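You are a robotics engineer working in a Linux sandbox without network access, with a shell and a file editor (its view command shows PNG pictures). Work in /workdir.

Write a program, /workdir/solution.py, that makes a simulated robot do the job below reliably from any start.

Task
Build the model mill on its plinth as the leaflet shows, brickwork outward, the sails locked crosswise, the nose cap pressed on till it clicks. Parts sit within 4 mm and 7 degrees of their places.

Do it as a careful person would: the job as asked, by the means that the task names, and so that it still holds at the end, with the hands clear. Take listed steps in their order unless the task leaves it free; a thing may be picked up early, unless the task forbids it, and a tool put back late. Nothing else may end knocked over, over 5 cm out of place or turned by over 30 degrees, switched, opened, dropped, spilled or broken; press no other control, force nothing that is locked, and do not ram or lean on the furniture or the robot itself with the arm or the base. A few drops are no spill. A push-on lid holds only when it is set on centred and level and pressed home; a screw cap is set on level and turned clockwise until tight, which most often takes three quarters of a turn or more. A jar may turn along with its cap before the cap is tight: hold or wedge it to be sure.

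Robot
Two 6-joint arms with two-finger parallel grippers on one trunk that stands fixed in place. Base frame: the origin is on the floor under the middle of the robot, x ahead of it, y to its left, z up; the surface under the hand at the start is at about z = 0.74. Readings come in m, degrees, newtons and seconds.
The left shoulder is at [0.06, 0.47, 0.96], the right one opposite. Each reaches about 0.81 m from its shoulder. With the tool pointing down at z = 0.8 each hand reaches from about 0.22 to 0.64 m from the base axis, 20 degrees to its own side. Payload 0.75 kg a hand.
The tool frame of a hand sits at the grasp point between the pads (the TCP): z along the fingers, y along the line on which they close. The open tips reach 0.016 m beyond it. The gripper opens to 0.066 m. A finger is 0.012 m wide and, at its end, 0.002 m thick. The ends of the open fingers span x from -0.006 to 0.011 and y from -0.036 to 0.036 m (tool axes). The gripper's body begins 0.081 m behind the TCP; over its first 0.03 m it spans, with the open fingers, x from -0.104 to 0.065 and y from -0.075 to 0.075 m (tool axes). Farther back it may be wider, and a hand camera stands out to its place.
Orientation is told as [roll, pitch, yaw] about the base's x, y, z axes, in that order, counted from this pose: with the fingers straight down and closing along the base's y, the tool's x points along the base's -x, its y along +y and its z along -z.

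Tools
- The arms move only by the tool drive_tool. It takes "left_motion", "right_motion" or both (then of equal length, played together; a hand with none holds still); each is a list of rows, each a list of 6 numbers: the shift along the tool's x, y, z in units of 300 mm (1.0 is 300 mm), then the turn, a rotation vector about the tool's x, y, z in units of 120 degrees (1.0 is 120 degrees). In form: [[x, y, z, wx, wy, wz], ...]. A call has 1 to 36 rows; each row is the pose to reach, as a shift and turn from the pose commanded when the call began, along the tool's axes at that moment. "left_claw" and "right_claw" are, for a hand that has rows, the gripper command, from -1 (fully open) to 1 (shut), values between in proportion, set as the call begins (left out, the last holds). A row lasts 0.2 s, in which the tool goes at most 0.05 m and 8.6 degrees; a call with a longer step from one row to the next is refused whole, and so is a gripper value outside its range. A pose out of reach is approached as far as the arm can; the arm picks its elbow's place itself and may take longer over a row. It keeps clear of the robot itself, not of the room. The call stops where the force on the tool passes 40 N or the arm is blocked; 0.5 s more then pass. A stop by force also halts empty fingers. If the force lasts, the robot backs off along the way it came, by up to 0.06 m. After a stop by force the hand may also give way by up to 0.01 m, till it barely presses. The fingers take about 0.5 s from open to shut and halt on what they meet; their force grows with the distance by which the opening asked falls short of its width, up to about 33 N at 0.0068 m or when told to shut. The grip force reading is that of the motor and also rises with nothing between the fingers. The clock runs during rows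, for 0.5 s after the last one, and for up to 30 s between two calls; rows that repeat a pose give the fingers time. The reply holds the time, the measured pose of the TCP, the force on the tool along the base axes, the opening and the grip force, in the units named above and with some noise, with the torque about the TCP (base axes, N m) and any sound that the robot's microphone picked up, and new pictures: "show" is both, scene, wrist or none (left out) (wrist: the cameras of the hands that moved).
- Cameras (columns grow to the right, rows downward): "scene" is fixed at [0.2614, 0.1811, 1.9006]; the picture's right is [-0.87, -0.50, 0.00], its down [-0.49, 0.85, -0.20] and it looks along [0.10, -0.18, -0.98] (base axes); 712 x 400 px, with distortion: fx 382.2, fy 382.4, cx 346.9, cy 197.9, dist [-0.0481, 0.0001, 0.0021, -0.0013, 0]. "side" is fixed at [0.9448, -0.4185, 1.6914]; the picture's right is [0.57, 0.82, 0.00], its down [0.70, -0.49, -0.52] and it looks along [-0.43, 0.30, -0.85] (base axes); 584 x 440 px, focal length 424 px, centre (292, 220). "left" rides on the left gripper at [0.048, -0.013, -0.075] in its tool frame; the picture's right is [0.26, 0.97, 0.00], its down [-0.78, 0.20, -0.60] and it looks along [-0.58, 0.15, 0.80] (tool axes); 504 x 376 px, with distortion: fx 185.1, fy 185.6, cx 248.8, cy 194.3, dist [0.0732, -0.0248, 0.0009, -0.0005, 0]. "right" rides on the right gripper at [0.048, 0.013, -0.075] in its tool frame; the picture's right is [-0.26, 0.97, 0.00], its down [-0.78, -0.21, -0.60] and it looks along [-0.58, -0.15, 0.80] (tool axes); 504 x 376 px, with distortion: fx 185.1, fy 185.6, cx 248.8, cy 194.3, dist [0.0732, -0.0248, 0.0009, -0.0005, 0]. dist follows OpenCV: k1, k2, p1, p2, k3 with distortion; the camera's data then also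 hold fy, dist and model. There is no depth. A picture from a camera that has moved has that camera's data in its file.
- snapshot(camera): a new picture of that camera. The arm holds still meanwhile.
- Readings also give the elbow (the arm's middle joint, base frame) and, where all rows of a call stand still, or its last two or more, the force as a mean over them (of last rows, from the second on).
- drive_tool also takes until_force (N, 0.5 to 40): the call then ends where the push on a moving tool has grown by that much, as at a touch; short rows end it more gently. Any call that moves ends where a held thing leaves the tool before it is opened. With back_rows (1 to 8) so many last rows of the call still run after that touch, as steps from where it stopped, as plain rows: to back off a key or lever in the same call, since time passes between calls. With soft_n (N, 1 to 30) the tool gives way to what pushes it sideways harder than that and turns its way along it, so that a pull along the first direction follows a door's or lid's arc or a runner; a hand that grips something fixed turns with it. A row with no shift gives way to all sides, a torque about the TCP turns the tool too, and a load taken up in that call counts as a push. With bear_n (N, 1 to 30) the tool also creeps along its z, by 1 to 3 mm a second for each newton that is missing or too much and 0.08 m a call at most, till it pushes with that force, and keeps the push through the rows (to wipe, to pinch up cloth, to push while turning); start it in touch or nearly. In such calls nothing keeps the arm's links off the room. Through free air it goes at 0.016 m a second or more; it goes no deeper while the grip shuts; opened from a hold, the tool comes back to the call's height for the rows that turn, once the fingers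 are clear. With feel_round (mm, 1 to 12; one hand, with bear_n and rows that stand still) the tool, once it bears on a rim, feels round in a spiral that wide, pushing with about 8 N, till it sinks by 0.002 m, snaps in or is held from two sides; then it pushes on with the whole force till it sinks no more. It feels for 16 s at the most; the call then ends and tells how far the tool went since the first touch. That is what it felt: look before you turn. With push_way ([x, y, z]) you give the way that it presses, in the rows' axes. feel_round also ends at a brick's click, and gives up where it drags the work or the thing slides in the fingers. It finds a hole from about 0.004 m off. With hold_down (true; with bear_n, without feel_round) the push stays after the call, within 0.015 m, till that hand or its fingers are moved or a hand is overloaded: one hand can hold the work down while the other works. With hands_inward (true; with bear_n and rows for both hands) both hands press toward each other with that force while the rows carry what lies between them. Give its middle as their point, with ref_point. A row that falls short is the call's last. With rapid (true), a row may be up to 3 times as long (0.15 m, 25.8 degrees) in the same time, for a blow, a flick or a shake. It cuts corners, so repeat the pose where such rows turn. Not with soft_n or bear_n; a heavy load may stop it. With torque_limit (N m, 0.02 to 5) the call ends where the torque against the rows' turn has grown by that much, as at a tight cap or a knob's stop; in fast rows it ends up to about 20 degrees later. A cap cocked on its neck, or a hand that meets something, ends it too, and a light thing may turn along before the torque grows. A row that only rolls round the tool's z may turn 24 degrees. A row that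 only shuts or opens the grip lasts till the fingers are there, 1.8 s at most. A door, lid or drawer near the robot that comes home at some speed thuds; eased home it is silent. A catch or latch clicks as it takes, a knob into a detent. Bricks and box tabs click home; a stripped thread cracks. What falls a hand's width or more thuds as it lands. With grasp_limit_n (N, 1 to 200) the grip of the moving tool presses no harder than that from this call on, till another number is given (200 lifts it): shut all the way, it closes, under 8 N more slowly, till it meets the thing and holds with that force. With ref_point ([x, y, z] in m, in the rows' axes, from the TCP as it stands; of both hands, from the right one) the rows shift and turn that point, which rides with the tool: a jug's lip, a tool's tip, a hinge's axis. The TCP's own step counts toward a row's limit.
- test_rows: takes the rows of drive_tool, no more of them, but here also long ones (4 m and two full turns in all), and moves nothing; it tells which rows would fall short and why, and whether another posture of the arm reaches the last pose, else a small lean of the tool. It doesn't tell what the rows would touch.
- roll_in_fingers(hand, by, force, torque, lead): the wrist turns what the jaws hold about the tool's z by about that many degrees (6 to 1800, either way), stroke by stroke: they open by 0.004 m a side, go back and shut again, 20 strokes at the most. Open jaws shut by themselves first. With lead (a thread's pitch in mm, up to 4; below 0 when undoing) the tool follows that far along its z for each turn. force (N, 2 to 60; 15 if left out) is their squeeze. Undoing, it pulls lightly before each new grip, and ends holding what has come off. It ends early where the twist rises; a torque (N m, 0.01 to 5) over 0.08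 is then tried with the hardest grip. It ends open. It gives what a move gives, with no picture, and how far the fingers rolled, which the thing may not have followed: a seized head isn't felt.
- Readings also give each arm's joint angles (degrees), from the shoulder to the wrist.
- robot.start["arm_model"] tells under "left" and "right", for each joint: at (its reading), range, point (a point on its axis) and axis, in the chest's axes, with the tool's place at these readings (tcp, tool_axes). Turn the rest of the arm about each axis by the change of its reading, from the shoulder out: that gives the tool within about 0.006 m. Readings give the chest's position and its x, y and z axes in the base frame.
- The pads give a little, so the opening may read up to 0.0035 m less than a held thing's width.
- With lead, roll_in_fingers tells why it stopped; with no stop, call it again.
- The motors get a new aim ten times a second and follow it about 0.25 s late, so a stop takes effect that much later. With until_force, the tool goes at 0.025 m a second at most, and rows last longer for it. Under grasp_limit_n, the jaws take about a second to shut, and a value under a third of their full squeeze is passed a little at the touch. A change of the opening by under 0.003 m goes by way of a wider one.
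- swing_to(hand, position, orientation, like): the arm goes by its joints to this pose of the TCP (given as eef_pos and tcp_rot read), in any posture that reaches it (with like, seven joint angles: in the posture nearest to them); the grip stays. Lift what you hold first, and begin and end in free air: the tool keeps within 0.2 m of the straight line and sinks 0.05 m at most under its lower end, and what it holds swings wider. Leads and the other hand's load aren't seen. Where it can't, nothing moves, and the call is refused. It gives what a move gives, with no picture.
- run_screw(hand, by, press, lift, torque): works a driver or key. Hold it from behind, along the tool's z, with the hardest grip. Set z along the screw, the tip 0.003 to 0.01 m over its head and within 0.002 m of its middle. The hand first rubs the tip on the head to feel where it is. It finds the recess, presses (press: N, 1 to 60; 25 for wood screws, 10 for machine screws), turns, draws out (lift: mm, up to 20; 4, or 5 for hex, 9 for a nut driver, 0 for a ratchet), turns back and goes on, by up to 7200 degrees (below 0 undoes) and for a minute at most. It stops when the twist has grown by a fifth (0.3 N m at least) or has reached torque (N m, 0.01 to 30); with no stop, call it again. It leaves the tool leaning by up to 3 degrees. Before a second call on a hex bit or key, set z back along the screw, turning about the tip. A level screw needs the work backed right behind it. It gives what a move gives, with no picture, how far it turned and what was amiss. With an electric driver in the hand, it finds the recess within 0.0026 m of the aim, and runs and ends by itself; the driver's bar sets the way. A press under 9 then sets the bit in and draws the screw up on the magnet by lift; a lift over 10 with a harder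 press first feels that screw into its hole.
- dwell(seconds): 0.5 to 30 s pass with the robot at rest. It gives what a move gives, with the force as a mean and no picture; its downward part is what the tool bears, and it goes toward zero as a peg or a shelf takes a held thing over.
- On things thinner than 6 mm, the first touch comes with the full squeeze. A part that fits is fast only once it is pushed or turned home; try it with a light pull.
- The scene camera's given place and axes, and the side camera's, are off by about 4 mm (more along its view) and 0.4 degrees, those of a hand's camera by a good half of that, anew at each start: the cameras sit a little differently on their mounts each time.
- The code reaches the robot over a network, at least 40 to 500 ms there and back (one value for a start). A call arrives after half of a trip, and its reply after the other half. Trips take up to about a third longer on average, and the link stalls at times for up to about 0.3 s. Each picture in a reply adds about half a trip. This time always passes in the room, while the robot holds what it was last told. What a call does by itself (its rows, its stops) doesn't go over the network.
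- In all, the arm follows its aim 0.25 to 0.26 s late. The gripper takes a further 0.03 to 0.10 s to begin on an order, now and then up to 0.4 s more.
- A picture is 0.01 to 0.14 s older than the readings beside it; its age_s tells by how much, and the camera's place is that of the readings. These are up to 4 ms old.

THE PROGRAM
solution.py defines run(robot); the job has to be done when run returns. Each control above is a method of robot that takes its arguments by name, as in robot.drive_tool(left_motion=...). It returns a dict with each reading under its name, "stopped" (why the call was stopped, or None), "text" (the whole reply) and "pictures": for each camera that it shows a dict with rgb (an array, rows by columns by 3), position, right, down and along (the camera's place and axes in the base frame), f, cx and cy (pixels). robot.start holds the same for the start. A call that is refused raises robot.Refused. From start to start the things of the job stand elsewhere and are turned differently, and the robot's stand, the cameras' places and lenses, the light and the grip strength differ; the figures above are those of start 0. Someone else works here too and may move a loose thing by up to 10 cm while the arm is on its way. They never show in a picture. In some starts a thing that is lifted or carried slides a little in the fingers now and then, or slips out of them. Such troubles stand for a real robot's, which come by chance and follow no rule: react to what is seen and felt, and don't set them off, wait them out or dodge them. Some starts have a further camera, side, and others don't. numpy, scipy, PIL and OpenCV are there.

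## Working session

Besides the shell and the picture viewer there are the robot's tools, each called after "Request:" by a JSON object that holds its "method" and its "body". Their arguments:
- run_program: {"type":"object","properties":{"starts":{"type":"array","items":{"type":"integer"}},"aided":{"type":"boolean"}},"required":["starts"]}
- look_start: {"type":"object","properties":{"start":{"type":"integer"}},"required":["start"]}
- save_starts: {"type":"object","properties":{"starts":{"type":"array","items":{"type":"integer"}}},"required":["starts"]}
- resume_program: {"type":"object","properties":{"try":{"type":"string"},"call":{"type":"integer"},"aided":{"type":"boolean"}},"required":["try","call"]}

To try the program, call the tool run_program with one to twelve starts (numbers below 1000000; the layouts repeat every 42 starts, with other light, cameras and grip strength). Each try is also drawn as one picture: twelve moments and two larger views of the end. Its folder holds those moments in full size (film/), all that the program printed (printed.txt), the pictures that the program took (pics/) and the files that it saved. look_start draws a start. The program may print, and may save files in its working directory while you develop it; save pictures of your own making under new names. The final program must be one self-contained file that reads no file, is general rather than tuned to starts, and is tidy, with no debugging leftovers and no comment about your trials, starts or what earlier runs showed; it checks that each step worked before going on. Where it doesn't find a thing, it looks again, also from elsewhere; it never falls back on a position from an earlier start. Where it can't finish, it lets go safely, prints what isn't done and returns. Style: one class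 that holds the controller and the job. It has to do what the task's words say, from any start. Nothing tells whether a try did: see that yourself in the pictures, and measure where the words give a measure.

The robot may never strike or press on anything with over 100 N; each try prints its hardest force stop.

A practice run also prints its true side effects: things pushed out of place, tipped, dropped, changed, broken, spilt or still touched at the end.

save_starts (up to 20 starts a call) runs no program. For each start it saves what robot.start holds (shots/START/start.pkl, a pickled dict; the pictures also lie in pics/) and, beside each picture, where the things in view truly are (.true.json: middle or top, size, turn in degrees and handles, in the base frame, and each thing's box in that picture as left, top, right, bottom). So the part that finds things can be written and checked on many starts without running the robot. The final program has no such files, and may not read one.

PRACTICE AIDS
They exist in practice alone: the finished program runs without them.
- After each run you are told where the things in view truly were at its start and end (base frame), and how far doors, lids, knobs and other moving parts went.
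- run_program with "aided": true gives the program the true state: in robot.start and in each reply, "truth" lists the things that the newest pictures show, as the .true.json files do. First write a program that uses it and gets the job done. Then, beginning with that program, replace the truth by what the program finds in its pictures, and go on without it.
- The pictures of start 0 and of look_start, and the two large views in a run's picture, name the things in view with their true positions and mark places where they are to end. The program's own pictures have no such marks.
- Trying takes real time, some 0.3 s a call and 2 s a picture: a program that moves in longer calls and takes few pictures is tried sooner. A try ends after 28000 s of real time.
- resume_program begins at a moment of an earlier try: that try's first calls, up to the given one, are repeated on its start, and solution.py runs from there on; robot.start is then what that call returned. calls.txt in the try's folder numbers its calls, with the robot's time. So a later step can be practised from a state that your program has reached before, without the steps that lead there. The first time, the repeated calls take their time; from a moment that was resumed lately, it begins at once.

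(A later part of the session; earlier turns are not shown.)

```bash
cd /workdir && cat src/f_motion.py src/g_search.py
```

```text
    # ------------------------------------------------------------ moving

    @staticmethod
    def postures(arm, tools):
        """The joint readings at which the tool truly has these poses."""
        return joints_for(0, inverse(arm.base.value) @ tools @ nudged(np.eye(4), -arm.play.value)) - arm.error

    @staticmethod
    def arm_balls(arm, joints, gap, load=np.zeros((0, 4))):
        frames = [arm.base.value @ frame for frame in joint_frames(0, joints + arm.error)]
        joined = np.stack([frames[k][..., :3, 3] for k in (0, 2, 3)], -2)
        centres = LIMBS[:, :3] @ joined
        limbs = np.concatenate([centres, np.broadcast_to(LIMBS[:, 3:], centres.shape[:-1] + (1,))], -1)
        other_camera = np.nonzero((SHUT_HAND[:, 0] > 30 * MM) & (SHUT_HAND[:, 1] * arm.camera.value[1, 3] < 0))[0]
        return np.concatenate([np.delete(hand_at(frames[-1], gap, load), other_camera, -2), limbs], -2)

    def body(self, arm):
        """The arm's balls as it stands."""
        return self.arm_balls(arm, arm.joints, arm.gap)

    @staticmethod
    def load_balls(arm):
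        skin = carry(arm.load.value, arm.load.model.skin) if arm.load else np.zeros((0, 3))
        return np.c_[skin, np.full(len(skin), 2 * MM)]

    def clearance(self, balls, ignoring=(), enough=15 * MM, furniture=True):
        """For each set of balls, the room left to the things and the furniture."""
        flat = balls.reshape(-1, 4)
        gaps = np.full(len(flat), enough)
        low, high = (flat[:, :3] - flat[:, 3:]).min(0), (flat[:, :3] + flat[:, 3:]).max(0)
        things = [(thing.model, self.where(thing)) for thing in self.things() if thing not in ignoring]
        for model, frame in self.room * furniture + things:
            centre = carry(frame, model.centre)
            if np.linalg.norm(centre - np.clip(centre, low, high)) < model.radius + enough:
                gaps = np.minimum(gaps, gaps_to(model, frame, flat, enough))
        return gaps.reshape(balls.shape[:-1]).min(-1)

    def arm_clearance(self, arm, postures, enough=15 * MM):
        """The room that the arm has in these postures, with what it holds and with the other arm where it is."""
        balls = self.arm_balls(arm, postures, arm.gap, self.load_balls(arm))
        return np.minimum(self.clearance(balls, [arm.load], enough), least_gap(balls, self.body(self.other(arm))))

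    def send(self, arm, aims, **options):
        """Plays commanded poses as rows."""
        poses = [arm.commanded]
        for aim in aims:
            start, (distance, angle) = poses[-1], apart(poses[-1], aim)
            count = int(max(distance / 0.048, angle / (8.3 * DEG))) + 1
            poses += [nudged(start, twist_between(start, aim) * (k + 1) / count) for k in range(count)]
        poses = poses[1:]
        while poses:
            rows = [twist_between(arm.commanded, aim) / spread(300, 120) for aim in poses[:36]]
            rows = list(itertools.takewhile(lambda row: np.abs(row).max() < 1, rows))
            reply = self.robot.drive_tool(**{f"{arm.name}_motion": np.array(rows).tolist()}, **options)
            arm.commanded, poses = poses[len(rows) - 1], poses[len(rows):]
            self.check_move(reply, [arm])

    def check_move(self, reply, arms):
        """Takes the readings, and makes sure that the move ran to its end and nothing was lost on the way."""
        self.note(reply)
        mishap = reply["stopped"] or "out of reach" in reply["text"] and "a pose was out of reach"
        for arm in arms if mishap else ():
            arm.commanded, arm.lost_aim = self.aim_for(arm, arm.joints), True
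        for arm, thing in [(arm, arm.load) for arm in arms if arm.load and arm.gap < EMPTY_GAP]:
            self.hand_to(thing, None)
            thing.known, mishap = False, f"the {thing.name} left the {arm.name} hand"
        if mishap:
            raise Trouble(mishap)

    @staticmethod
    def aim_for(arm, posture, way=0, force=np.zeros(3)):
        """The pose to command for a posture: it makes up for the droop, leads each joint by its friction
        the way it is to turn, and adds what presses the tool with the given force."""
        frames = joint_frames(arm.shoulder, posture)
        torques = weight_torques(frames)
        friction = np.array([0.25, 0.22 + 0.077 * abs(torques[1]), 0.48, 0.15, 0.15, 0.3]) * DEG
        pressing = GIVE * (force @ frames[-1][:3, :3] @ tool_rates(frames)[:3])
        aim = posture - DROOP * torques + friction * way + pressing + arm.bias
        return joint_frames(arm.shoulder, np.minimum(aim, FARTHEST_AIM))[-1]

    def follow(self, arm, postures, forces=np.zeros(3)):
        """Goes through the postures, pushing with the given forces, and comes to rest in the last."""
        if not np.isfinite(postures).all():
            raise Trouble(f"the {arm.name} arm does not reach that far")
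        ways = np.clip(np.diff(postures, axis=0, prepend=[arm.joints]) / (0.04 * DEG), -1, 1)
        aims = [self.aim_for(arm, *row) for row in zip(postures, ways, np.broadcast_to(forces, (len(ways), 3)))]
        self.send(arm, aims + [aims[-1], self.aim_for(arm, postures[-1])])

    def glide(self, arm, goal, step=15 * MM, push=np.zeros(3)):
        """Moves the tool in a straight line."""
        (distance, angle), twist = apart(arm.tool, goal), twist_between(arm.tool, goal)
        count = int(max(distance / step, angle / (5 * DEG))) + 1
        tools = np.array([nudged(arm.tool, twist * (k + 1) / count) for k in range(count)])
        self.follow(arm, self.postures(arm, tools), push)

    def rub(self, arm, tools, axis, vigour, pull=np.zeros(3)):
        """Goes through the poses, swaying to and fro across the axis."""
        sideways, outward, _ = frames_of(0 * Z, tools[0, :3, 3] - arm.shoulder, axis)[:3, :3].T
        waves = np.sin(np.outer(np.arange(len(tools)), (1, 1.6)) + self.random.uniform(0, 2 * np.pi, 2))
        waves[-1] = 0
        ways = vigour * waves @ [outward, sideways]
        self.follow(arm, self.postures(arm, shifted(tools, 1.6 * MM * ways)), 0.7 * ways + pull)

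    def settle(self, arm, goal, within, lenient=np.zeros(3)):
        """Brings the tool to a pose through free air, learning by how much each joint misses its aim.
        A miss counts less along the lenient direction."""
        for _ in range(4):
            miss = carry(goal, PINCH) - carry(arm.tool, PINCH)
            if np.linalg.norm(miss - 0.7 * lenient * (miss @ lenient)) < within and apart(arm.tool, goal)[1] < within / 0.05:
                break
            self.glide(arm, goal)
            arm.bias = np.clip(arm.bias + 0.2 * (self.postures(arm, goal) - arm.joints), -DEG, DEG)

    def regain_aim(self, arm):
        """Rows count from the commanded pose, which a stop leaves unsure; a swing to the spot sets it anew."""
        aim = self.aim_for(arm, arm.joints)
        turn = Rotation.from_matrix(aim[:3, :3] @ POINTING_DOWN).as_euler("xyz", degrees=True)
        try:
            self.note(self.robot.swing_to(hand=arm.name, position=aim[:3, 3].tolist(), orientation=turn.tolist()))
            arm.commanded, arm.lost_aim = aim, False
        except self.robot.Refused:
            arm.lost_aim = True

    def set_gap(self, arm, gap, **options):
        if gap < WIDEST or arm.gap < WIDEST - MM:
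            options[f"{arm.name}_claw"] = float(np.clip(1 - 2 * gap / WIDEST, -1, 1))
            self.send(arm, [arm.commanded], **options)

    @staticmethod
    def path_through(corners, step, turn):
        """Postures along straight lines between postures, so close that the tool shifts and turns by no more than given."""
        path = []
        for start, end in zip(corners, corners[1:]):
            tools = joint_frames(0, np.linspace(start, end, 5))[-1]
            count = int(4 * np.max([np.divide(apart(a, b), (step, turn)) for a, b in zip(tools, tools[1:])])) + 1
            path += list(np.linspace(start, end, max(count, int(np.abs(end - start).max() / (2 * turn)) + 1) + 1)[1:])

    def detours(self, arm, paths):
        """Ways to prolong one of the paths: raising the arm, drawing the hand back, then whatever chance offers."""
        def raised(posture, degrees):
            return posture - np.eye(6)[1] * degrees * DEG

        def drawn(posture, shift):
            return joints_for(0, joint_frames(0, posture)[-1] @ pose(shift))

        yield from ((paths[0], raised(paths[0][0], degrees)) for degrees in (4, 12))
        yield paths[0], drawn(paths[0][0], -Z * 45 * MM)
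        yield paths[-1], raised(paths[-1][-1], 15)
        while True:
            path = paths[self.random.integers(len(paths))]
            yield path, np.r_[arm.home[:3], path[-1][3:]]
            yield path, drawn(path[-1], self.random.normal(-15 * Z, 30) * MM)
            yield path, raised(path[-1], 5) + self.random.normal(0, [6, 6, 12, 12, 15, 25]) * DEG

    def route(self, arm, goal):
        """Corners of a free path to a posture, or None; near its ends it may be as close to things as they are."""
        ends = np.array([arm.joints, goal])
        places, rooms = joint_frames(0, ends)[-1][:, :3, 3], self.arm_clearance(arm, ends)
        rooms = np.minimum(rooms - 2 * MM, 0.55 * rooms)

        def is_free(*corners):
            path = self.path_through(corners, 8 * MM, 4 * DEG)
            ramps = rooms + 0.15 * np.linalg.norm(joint_frames(0, path)[-1][:, None, :3, 3] - places, axis=2)
            return (self.arm_clearance(arm, path) > np.minimum(ramps.min(1), 12 * MM)).all()

        if is_free(*ends):
            return list(ends)
        trees = [[[end]] for end in ends]
        growths = [self.detours(arm, tree) for tree in trees]
        for side in (0, 1) * 80:
            path, via = next(growths[side])
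            via = np.clip(via, LOWEST, HIGHEST)
            if np.isfinite(via).all() and is_free(path[-1], via):
                trees[side].append(path + [via])
                for mate in trees[1 - side][-3:]:
                    if is_free(via, mate[-1]):
                        return (path + [via] + mate[::-1])[::1 - 2 * side]
        return None

    def travel(self, arm, goal, may_ask=True):
        """Goes to a posture on a free path; the other arm may be asked to make way."""
        other = self.other(arm)
        if not np.isfinite(goal).all():
            raise Trouble(f"the {arm.name} arm does not reach that far")
        room = least_gap(self.arm_balls(arm, goal, arm.gap), self.body(other))
        corners = room > 0 and self.route(arm, goal)
        if not corners and may_ask and not other.load:
            self.go_home(other)
            corners = self.route(arm, goal)
        if not corners:
            raise Trouble(f"the {arm.name} arm has no free way")
        self.take_route(arm, corners)

    def take_route(self, arm, corners):
        path = np.vstack([arm.joints, self.path_through(corners, 28 * MM if arm.load else 38 * MM, 7 * DEG)])
        self.follow(arm, np.vstack([path[:2].mean(0), path[1:-1], 0.3 * path[-2] + 0.7 * path[-1], path[-1]]))
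        arm.bias = arm.bias * 0.6
        if arm.load:
            self.unsettle(arm.load, spread(0.6, 1.5))
        if arm.lost_aim and self.arm_clearance(arm, arm.joints) > 10 * MM:
            self.regain_aim(arm)

    def go_home(self, arm):
        if np.abs(arm.joints - arm.home)[:3].max() > 5 * DEG:
            self.travel(arm, np.r_[arm.home[:5], np.clip(arm.joints[5], -1.5, 1.5)], may_ask=False)

    def face(self, arm, point, distances, dislike, clear_of=None):
        """Points the hand's camera at a point; `dislike` prices the directions from there to the camera."""
        slopes, bearings, rolls, distances = (grid.ravel()[:, None] for grid in np.meshgrid(
            np.arange(5, 90, 16) * DEG, np.arange(0, 360, 20) * DEG, np.arange(0, 360, 45) * DEG, distances))
        level = np.cos(bearings) * X + np.sin(bearings) * Y
        back, across = np.cos(slopes) * level + np.sin(slopes) * Z, np.cross(Z, level)
        tools = frames_of(point + back * distances, across * np.cos(rolls) + np.cross(back, across) * np.sin(rolls), -back)
        tools = shifted(tools, tools[:, :3, 0] * (0.25 * distances - 25 * MM))
        postures, eyes = self.postures(arm, tools), (tools @ arm.camera.value)[:, :3, 3]
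        costs = posture_cost(postures) + np.abs(postures - arm.joints) @ EFFORT
        costs += dislike(unit(eyes - point)) + 15 * distances[:, 0]
        order = np.argsort(costs + self.failures * self.random.random(len(costs)))[:np.isfinite(costs).sum()]
        for batch in np.array_split(order, len(order) // 60 + 1)[:12] if len(order) else ():
            fine = self.arm_clearance(arm, postures[batch]) > 12 * MM
            if clear_of is not None:
                fine &= least_gap(self.arm_balls(arm, postures[batch], arm.gap), clear_of) > 20 * MM
            for k in batch[fine][:8]:
                near = point + unit(eyes[[k]] - point) * 25 * MM
                hidden = any(hides(thing.model, thing.value, eyes[k], near)[0] for thing in self.things() if not thing.holder)
                corners = not hidden and self.route(arm, postures[k])
                if corners:
                    self.take_route(arm, corners)
                    return True
        return False
    # ------------------------------------------------------------ finding things

    def refine(self, thing, guess, deviations, views):
        """Lays the model of a fixed thing on the pictures; gives its score and pose."""
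        fit = align(thing.model, [self.sight(view, guess, thing) for view in views], np.diag(deviations ** 2), self.random)
        return fit.score, guess @ fit.move

    def find_mat(self):
        """Finds the green plinth and the mat that it stands on; the mat's pose then anchors the estimate."""
        spots = level_grid((0.2, 0.85), (-0.45, 0.45), 5 * MM) + Z * (TABLE_HEIGHT + MAT_THICKNESS)
        for camera in (self.cameras + [arm.camera for arm in self.arms]) * 2:
            view = self.snapshot(camera)
            pixels = project(view, carry(inverse(view.pose), spots + PLINTH_ON_MAT[:3, 3]))
            green = cv2.blur(np.float32(look_up(view, tint_of(view, ("green",)), pixels)), (30, 30))
            guess = pose(spots.reshape(-1, 3)[green.argmax()]) @ PLINTH_ON_MAT
            score, frame = self.refine(self.plinth, guess, spread((6, 6, 1), (0.1, 0.1, 2)), [view])
            if score > DOUBTFUL:
                _, frame = self.refine(self.mat, frame @ inverse(PLINTH_ON_MAT), spread((3, 3, 1), (0.1, 0.1, 1)), [view])
                self.put(self.mat, frame, spread(0, 0))
                self.put(self.plinth, frame @ PLINTH_ON_MAT, spread((0.6, 0.6, 0.3), (0.1, 0.1, 0.4)))
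                self.room = [(shape(SURROUNDINGS, pitch=500), frame), (shape(ROBOT_STAND, pitch=500), np.eye(4))]
                self.track(view, self.mat, needed=DOUBTFUL)
                return
        raise Trouble("the plinth was not found")

    def guesses(self, view, thing, frames, shifts, tolerance):
        """For each pose, its best shift and how well the picture bears that out; the best come first."""
        back, blockers = inverse(view.pose), self.sight(view, frames[0], thing)[2]
        tint, found = tint_of(view, thing.model.colours), []
        for frame in frames:
            edges = visible_edges(view, thing.model, back @ frame, blockers, 110)
            pixels = project(view, np.float32(carry(back @ frame, edges.points) + (shifts @ back[:3, :3].T)[:, None]))
            scores = edge_support(view, edges, pixels, tolerance, tint) @ edges.weight / (edges.weight.sum() + 4)
            found.append((scores.max(), shifted(frame, shifts[scores.argmax()])))
        return sorted(found, key=lambda guess: -guess[0])

    def find_leaflet(self, views):
        """Places the leaflet's easel, which the arms have to keep clear of; unseen, it is taken to be close by."""
        frames = [self.mat.value @ place(240, 0, -11, yaw) for yaw in range(-18, 19, 3)]
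        shifts = level_grid((-0.07, 0.09), (-0.18, 0.18), 7 * MM).reshape(-1, 3)
        best = DOUBTFUL, self.mat.value @ place(190, 0, -11)
        for _, guess in [guess for view in views for guess in self.guesses(view, self.leaflet, frames, shifts, 3)[:2]]:
            best = max(best, self.refine(self.leaflet, guess, spread(4, 1), views), key=lambda choice: choice[0])
        self.put(self.leaflet, best[1], spread(0, 0))

    def ground(self, points, but, ceiling=np.inf):
        """The height of the table, or of what is on it, at the places of the points."""
        heights = np.full(len(points), self.mat.value[2, 3] - MAT_THICKNESS)
        for thing in self.things():
            if thing not in (but, self.leaflet) and not thing.holder:
                near = np.linalg.norm((points - self.middle(thing))[:, :2], axis=1) < thing.model.radius
                if near.any():
                    heights[near] = np.maximum(heights[near], top_of(thing.model, thing.value, points[near], ceiling))
        return heights

    def relief(self, thing, spot, reach):
        """A quick stand-in for `ground` around a spot at which the thing is."""
        pitch, half = 2 * MM, thing.model.radius + reach
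        grid = spot + level_grid((-half, half), (-half, half), pitch)
        heights = self.ground(grid.reshape(-1, 3), thing, spot[2] + 30 * MM).reshape(grid.shape[:2])
        return lambda points: heights[tuple(np.clip(np.int32((points - grid[0, 0])[:, :2] / pitch + 0.5), 0, len(grid) - 1).T)]

    def ways_to_lie(self, thing, spot, reach):
        """Poses that the thing may have within reach of a spot."""
        model = thing.model
        count = max(24 // sum(like[2, 2] > 0 for like in model.likenesses), 1)
        around = spot + level_grid(*[span(2 * model.radius + reach)] * 2, 4 * MM).reshape(-1, 3)
        ground = self.relief(thing, spot, reach)
        heights = ground(around[np.linalg.norm(around - spot, axis=1) < model.radius + reach / 2])
        uneven, frames = np.ptp(heights) > 2 * MM, []
        for rest in model.rests:
            for turn in spins(24)[:count if abs(rest[2, 2]) > 0.99 else 24, :3, :3] @ rest:
                frame = pose(spot - turn @ model.centre, turn)
                kept = [shifted(frame, Z * (np.median(heights) - carry(frame, model.corners)[:, 2].min()))]
                for shift in np.array([0 * X, X, -X, Y, -Y]) * 0.6 * reach if uneven else ():
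                    new = come_to_rest(model, shifted(frame, shift), ground)
                    if all(np.abs(carry(new - old, model.corners)[:, 2]).max() > 5 * MM for old in kept):
                        kept.append(new)
                frames += kept
        return frames, uneven

    def unexplained(self, view, thing):
        """The pixels that show none of the other known things."""
        free = np.ones(view.rgb.shape[:2], np.uint8)
        bare = 1 if thing.model.colours[0] == "white" else 2  # the mat's label counts as bare mat unless the thing is white too
        for other, frame in view.fingers + self.blockers(view, thing):
            for solid in other.solids[bare if other is self.mat.model else 0:]:
                corners = carry(frame, solid)
                if corners[:, 2].min() > 0:
                    cv2.fillConvexPoly(free, cv2.convexHull(np.int32(project(view, corners))), 0)
        return cv2.erode(free, np.ones((3, 3), np.uint8), iterations=2 if view.camera.holder else 1)

    def likely_spots(self, thing, views, count):
        """Places on the table where the pictures show the thing's colour among edges, and no known thing."""
        model, pitch = thing.model, 5 * MM
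        spots = carry(self.mat.value, level_grid(*TABLE_AREA, pitch))
        heights = self.ground(spots.reshape(-1, 3), thing).reshape(spots.shape[:2])
        spots[..., 2] = cv2.medianBlur(np.float32(heights), 5) + (model.high - model.low).min() / 2
        total, weights = 0, 0.05
        for view in views:
            points = carry(inverse(view.pose), spots)
            pixels, scale = project(view, points), view.focal[0] / np.linalg.norm(points, axis=2)
            seen = in_sight(Record(**{**vars(view), "fingers": []}), points.reshape(-1, 3), []).reshape(scale.shape)
            steep = np.maximum(unit(view.pose[:3, 3] - spots)[..., 2], 0) ** 2
            free = self.unexplained(view, thing)
            weight = seen * look_up(view, free, pixels) * np.minimum(scale * MM, 1) * steep
            distances = np.array([cv2.distanceTransform(layer | 1 - free, cv2.DIST_L2, 3) for layer in edge_distances(view)])
            busy = np.mean(look_up(view, distances, pixels, slice(None)) < 0.8 * scale * min(model.radius, 30 * MM) + 1, 0)
            total = total + weight * busy ** 3 * look_up(view, tint_of(view, model.colours[:1]), pixels) / 255
            weights = weights + weight
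        blur = 0.3 * model.radius / pitch
        likelihood = cv2.GaussianBlur(np.float32(total / weights), (0, 0), blur, borderType=cv2.BORDER_CONSTANT)
        room = self.clearance(np.insert(spots.reshape(-1, 1, 3), 3, 0, 2), [thing, self.mat], furniture=False)
        likelihood[room.reshape(scale.shape) < 0.5 * min(model.radius, 24 * MM)] *= 0.5
        likelihood[(np.abs(carry(inverse(self.leaflet.value), spots) - 0.2 * X) < 0.21).all(2)] = 0
        for spot in thing.false_spots:
            likelihood[np.linalg.norm(spots - spot, axis=2) < 25 * MM] *= 0.2
        self.likelihood = likelihood.copy()  # DEV
        for _ in range(count):
            best = np.unravel_index(likelihood.argmax(), likelihood.shape)
            if likelihood[best] > 0.02:
                yield spots[best]
            likelihood[np.linalg.norm(spots - spots[best], axis=2) < max(model.radius, 30 * MM)] = 0

    def judge(self, thing, guess, deviations, views):
        """Refines a guess in the pictures that show it best; gives its score and pose."""
        model = thing.model
        sights = [self.sight(view, guess, thing) for view in self.best_views(thing, carry(guess, model.centre), views)]
        factor = adjoint(pose(model.centre, guess[:3, :3].T)) * deviations
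        fit = align(model, sights, factor @ factor.T, self.random)
        frame = guess @ fit.move
        paint = paint_match(model, [self.sight(view, frame, thing) for view in views if model.patches])
        for other in self.things():
            if other is not thing:
                inside = depth_outside(model.planes, carry(inverse(frame) @ self.where(other), other.model.skin)) < -3.5 * MM
                if inside.sum() > 2 or np.linalg.norm(carry(frame, model.centre) - self.middle(other)) < 9 * MM:
                    return 0, frame
        return fit.score * (0.3 + 0.7 * paint) * fit.length / (fit.length + 10), frame

    def best_views(self, thing, centre, views):
        def worth(view):
            points = carry(inverse(view.pose), centre + box(1, 1, (0, 0.5)) * thing.model.radius)
            seen = in_sight(view, points, self.sight(view, pose(centre), thing)[2])
            return seen.mean() ** 2 * view.focal[0] / np.linalg.norm(points[0])

        worths = np.array([worth(view) for view in views])
        return [views[k] for k in np.argsort(-worths)[:3] if worths[k] > 0.3 * worths.max()]

    def identify(self, thing, spot, views):
        """The best of the ways in which the thing may lie at about that spot: its score and pose."""
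        model, best = thing.model, (0, None)
        reach = max(0.4 * model.radius, 13 * MM)
        frames, uneven = self.ways_to_lie(thing, spot, reach)
        deviations = spread(3, (5, 5, 6)) if uneven else spread((3, 3, 1.5), (2.5, 2.5, 6))
        masks = {view: self.unexplained(view, thing) for view in self.best_views(thing, spot, views)}
        for view in list(masks)[:1]:
            tolerance = max(2.5, 0.14 * model.radius * view.focal[0] / np.linalg.norm(spot - view.pose[:3, 3]))
            shifts = level_grid((-reach, reach), (-reach, reach), reach / 5).reshape(-1, 3)
            guesses, tried = self.guesses(view, thing, frames, shifts, tolerance), []
            for score, guess in guesses:
                repeated = any(((old @ model.likenesses) * guess)[:, :3, :3].sum((1, 2)).max() > 2.86 for old in tried)
                if score > max(0.2, 0.7 * guesses[0][0]) and len(tried) < 8 and not repeated:
                    tried.append(guess)
                    score, frame = self.judge(thing, guess, deviations, views)
                    new = max(look_up(seen, mask, project(seen, carry(inverse(seen.pose) @ frame, model.skin))).mean()
                              for seen, mask in masks.items())
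                    best = max(best, (score * min(new / 0.6, 1), frame), key=lambda choice: choice[0])
        return best

    def find(self, thing, views, needed, anywhere):
        """Looks for a part in the pictures: in its holders, then all over the table."""
        choices = [self.judge(thing, self.mat.value @ holder, spread(1.5, 1.5), views) for holder in thing.holders]
        choices = [(score + 0.1, frame) for score, frame in choices if score > DOUBTFUL] + [(0, None)]
        for spot in self.likely_spots(thing, views, 5) if anywhere and max(score for score, _ in choices) < SURE + 0.1 else ():
            choices.append(self.identify(thing, spot, views))
            if choices[-1][0] > SURE + 0.2:
                break
        score, frame = max(choices, key=lambda choice: choice[0])
        thing.score = score  # DEV
        if score > needed:
            self.put(thing, frame, spread(2, min(0.1 / thing.model.radius, 5)))
            thing.doubts = int(score < SURE + 0.15)

    def find_missing(self, views):
        """Looks for the large parts first; they then help to place the pictures in which the rest is sought."""
        def rank(thing):
            return len(thing.holders) < 4, -thing.model.radius, "door" not in thing.name

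        for thing in sorted(self.parts, key=rank):
            if not thing.known and thing.model.radius > 30 * MM:
                self.find(thing, views, SURE + 0.1, anywhere=len(thing.holders) < 4)
        self.study_again(views)
        for thing in sorted(self.parts, key=lambda thing: -thing.model.radius):
            if not thing.known:
                self.find(thing, views, SURE - 0.1, anywhere=True)

    def look_over(self, spots, distance):
        """Pictures of places on the table from above, each by the hand on that side."""
        views = []
        for spot in spots:
            arm = self.arms[int(spot[1] < self.mat.value[1, 3] / 2)]
            if np.linalg.norm((self.other(arm).tool[:3, 3] - spot)[:2]) < 0.25:
                self.go_home(self.other(arm))
            if self.face(arm, spot, [distance, distance + 0.04], lambda ways: 5 * (1 - ways[:, 2])):
                views.append(self.look(arm.camera))
        return views

    def survey(self):
        for arm in self.arms:
            self.regain_aim(arm)
            self.calibrate_camera(arm)
            self.go_home(arm)
        self.find_mat()
        self.find_leaflet([self.look(camera) for camera in self.cameras])
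        views = [self.look(camera) for camera in self.cameras]
        for arm in self.arms:
            for way in ((0, 0.3, 1), (-1, -0.3, 0.7), (0.2, 1, 0.6), (-0.6, 0.6, 1)):
                way = unit(np.multiply(way, (1, arm.side, 1)))
                if self.face(arm, self.plinth.value[:3, 3], [0.11, 0.14], lambda ways: 6 * (1 - ways @ way)):
                    view = self.snapshot(arm.camera)
                    self.track(view, self.plinth, SLACKS[:1] * 6, needed=SURE + 0.1)
                    self.study(view)
            views += self.look_over(carry(self.mat.value, np.array([(x, y * arm.side, 0) for x, y in SURVEY]) * MM), 0.17)
            self.go_home(arm)
            self.calibrate_camera(arm)
        self.views = views  # DEV
        self.find_missing(views)
        for thing in self.parts:
            if not thing.known or thing.doubts and thing.model.radius < 30 * MM:
                with contextlib.suppress(Trouble):
                    self.locate(thing)

    def search(self, thing):
        """Looks for a lost part: at likely spots, then all over the table, from where it last was outward."""
        for arm in self.arms:
            self.go_home(arm)
            if not arm.load:
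                self.set_gap(arm, WIDEST)
        last = np.r_[self.middle(thing)[:2], self.mat.value[2, 3]]
        views = [self.look(camera) for camera in self.cameras]
        everywhere = carry(self.mat.value, np.array([(x, y * side, 0) for x, y in SURVEY for side in (1, -1)]) * MM)
        for spots in [*self.likely_spots(thing, views, 3), last], everywhere:
            for spot in sorted(spots, key=lambda spot: np.linalg.norm(spot - last)):
                views += self.look_over([spot], 0.15)
                self.find(thing, views[-2:], SURE + 0.1, anywhere=True)
                if thing.known:
                    return
        self.find(thing, views, SURE - 0.1, anywhere=True)
        if not thing.known:
            raise Trouble(f"the {thing.name} was not found")
```

```bash
cd /workdir && python3 - <<'E'
import cv2,glob,json,numpy as np
d='runs/034_start9463/'
ims=[cv2.imread(f) for f in sorted(glob.glob(d+'film/*.png'))]
print(ims[0].shape)
sel=[ims[i] for i in (0,4,8,9,10,11)]
cv2.imwrite('tmp/a.png',np.vstack([np.hstack(sel[i:i+2]) for i in (0,2,4)]))
fs=sorted(glob.glob(d+'pics/*.json'))
print(open(fs[200]).read()[:900])
E
sed -n 1,5p runs/034_start9463/calls.txt; grep -v -E "s (drive_tool|snapshot)$" runs/034_start9463/calls.txt | head -30
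```

```text
(400, 640, 3)
{"position": [0.442, -0.3279, 0.8976], "right": [0.2521, 0.9522, -0.1726], "down": [0.9584, -0.221, 0.1808], "along": [0.134, -0.211, -0.9682], "f": 185.1, "cx": 248.8, "cy": 194.3, "fy": 185.6, "dist": [0.0732, -0.0248, 0.0009, -0.0005, 0], "model": "radial", "age_s": 0.038}
1 1.4 s swing_to
2 1.6 s snapshot
3 4.3 s drive_tool
4 5.2 s swing_to
5 5.4 s snapshot
1 1.4 s swing_to
4 5.2 s swing_to
107 233.2 s swing_to
802 1448.7 s swing_to
```

View /workdir/tmp/a.png

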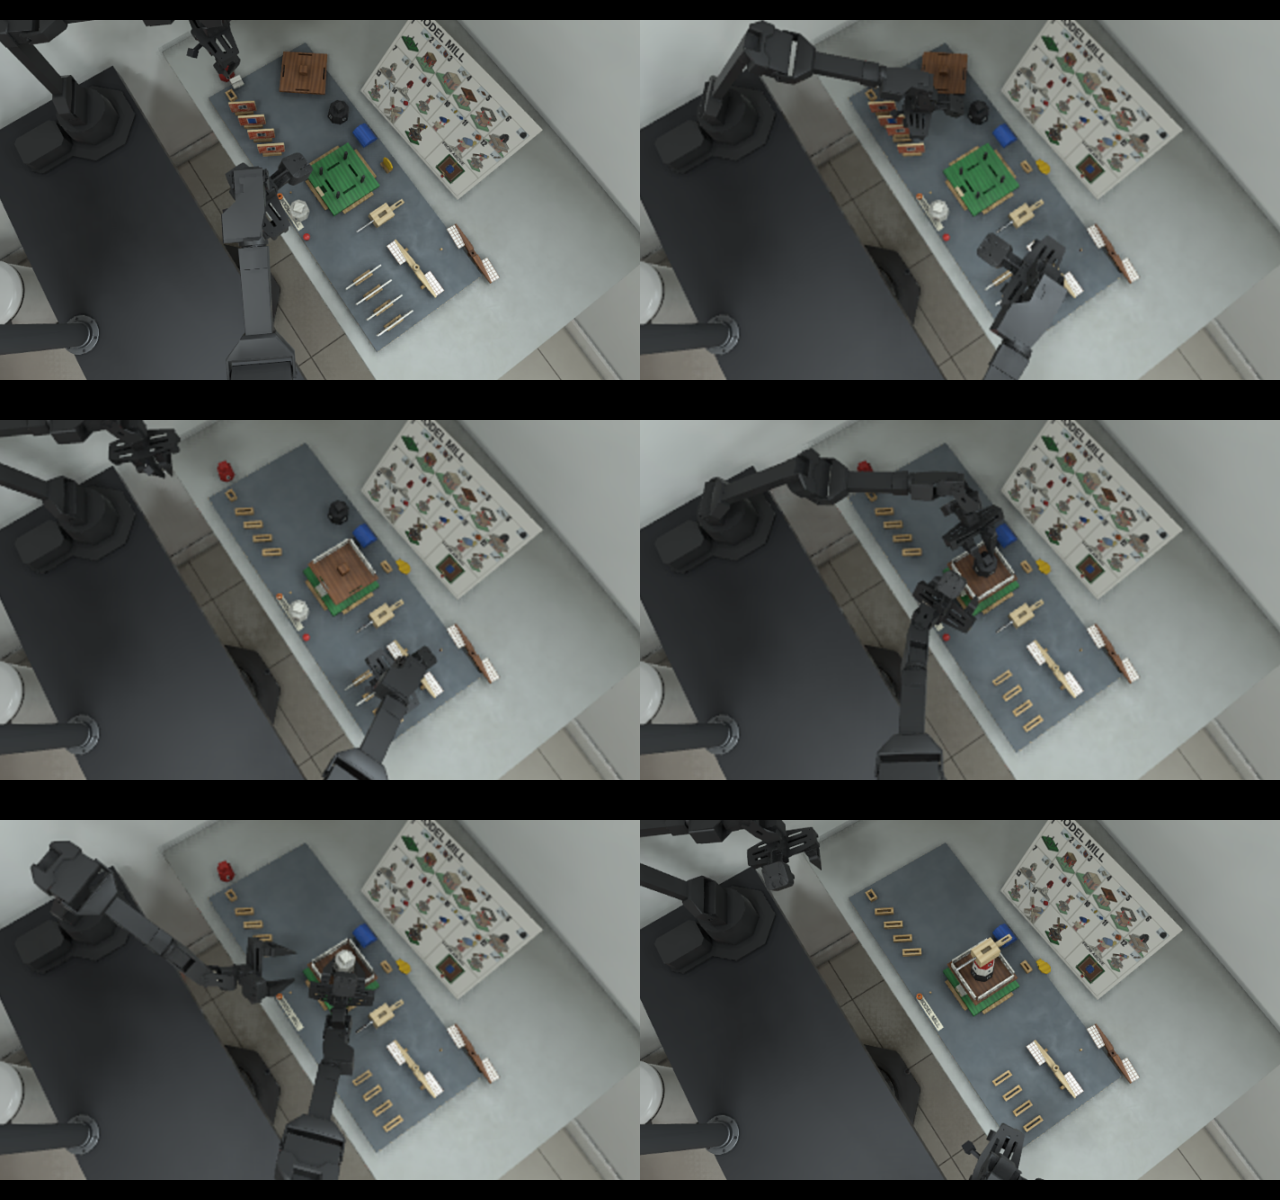

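```bash
cd /workdir && sed -n 780,806p runs/034_start9463/calls.txt | tr '\n' ';'; echo; sed -n 80,135p runs/034_start9463/calls.txt | tr '\n' ';'; echo; python3 - <<'E'
import cv2,glob,json,numpy as np,os
d='runs/034_start9463/'
fs=sorted(glob.glob(d+'pics/*.png'),key=lambda f:int(os.path.basename(f).split('_')[0]))
def sheet(lo,hi,out):
    sel=[f for f in fs if lo<=int(os.path.basename(f).split('_')[0])<=hi]
    ims=[]
    for f in sel:
        im=cv2.resize(cv2.imread(f),(420,313)); cv2.putText(im,os.path.basename(f),(5,20),0,0.6,(0,255,255),2); ims.append(im)
    while len(ims)%4: ims.append(ims[0]*0)
    cv2.imwrite(out,np.vstack([np.hstack(ims[i:i+4]) for i in range(0,len(ims),4)]))
    print(len(sel))
sheet(835,870,'tmp/a.png'); sheet(95,145,'tmp/b.png')
E
```

```text
780 1413.5 s drive_tool;781 1414.8 s drive_tool;782 1416.2 s drive_tool;783 1417.5 s drive_tool;784 1417.8 s snapshot;785 1419.6 s drive_tool;786 1420.9 s drive_tool;787 1422.2 s drive_tool;788 1423.5 s drive_tool;789 1423.7 s snapshot;790 1425.6 s drive_tool;791 1426.9 s drive_tool;792 1428.2 s drive_tool;793 1429.3 s drive_tool;794 1431.7 s drive_tool;795 1431.9 s snapshot;796 1435.3 s drive_tool;797 1437.1 s drive_tool;798 1440.0 s drive_tool;799 1441.1 s drive_tool;800 1445.1 s drive_tool;801 1447.8 s drive_tool;802 1448.7 s swing_to;803 1450.0 s drive_tool;804 1450.2 s snapshot;805 1450.6 s snapshot;806 1455.3 s drive_tool;
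80 185.6 s drive_tool;81 185.8 s snapshot;82 187.6 s drive_tool;83 189.1 s drive_tool;84 190.6 s drive_tool;85 191.9 s drive_tool;86 192.1 s snapshot;87 194.0 s drive_tool;88 195.1 s drive_tool;89 197.3 s drive_tool;90 200.0 s drive_tool;91 200.2 s snapshot;92 205.5 s drive_tool;93 210.1 s drive_tool;94 210.2 s snapshot;95 214.1 s drive_tool;96 217.5 s drive_tool;97 217.7 s snapshot;98 219.7 s drive_tool;99 221.0 s drive_tool;100 221.2 s snapshot;101 223.0 s drive_tool;102 223.2 s snapshot;103 224.6 s drive_tool;104 226.8 s drive_tool;105 227.7 s drive_tool;106 232.3 s drive_tool;107 233.2 s swing_to;108 235.9 s drive_tool;109 238.7 s drive_tool;110 240.0 s drive_tool;111 240.2 s snapshot;112 240.8 s snapshot;113 244.4 s drive_tool;114 246.3 s drive_tool;115 246.6 s snapshot;116 251.2 s drive_tool;117 251.5 s snapshot;118 256.2 s drive_tool;119 258.5 s drive_tool;120 258.8 s snapshot;121 272.7 s drive_tool;122 277.3 s drive_tool;123 277.5 s snapshot;124 279.4 s drive_tool;125 279.6 s snapshot;126 281.3 s drive_tool;127 281.5 s snapshot;128 282.8 s drive_tool;129 284.5 s drive_tool;130 286.3 s drive_tool;131 286.5 s snapshot;132 290.1 s drive_tool;133 292.4 s drive_tool;134 298.0 s drive_tool;135 302.1 s drive_tool;
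9
13
```

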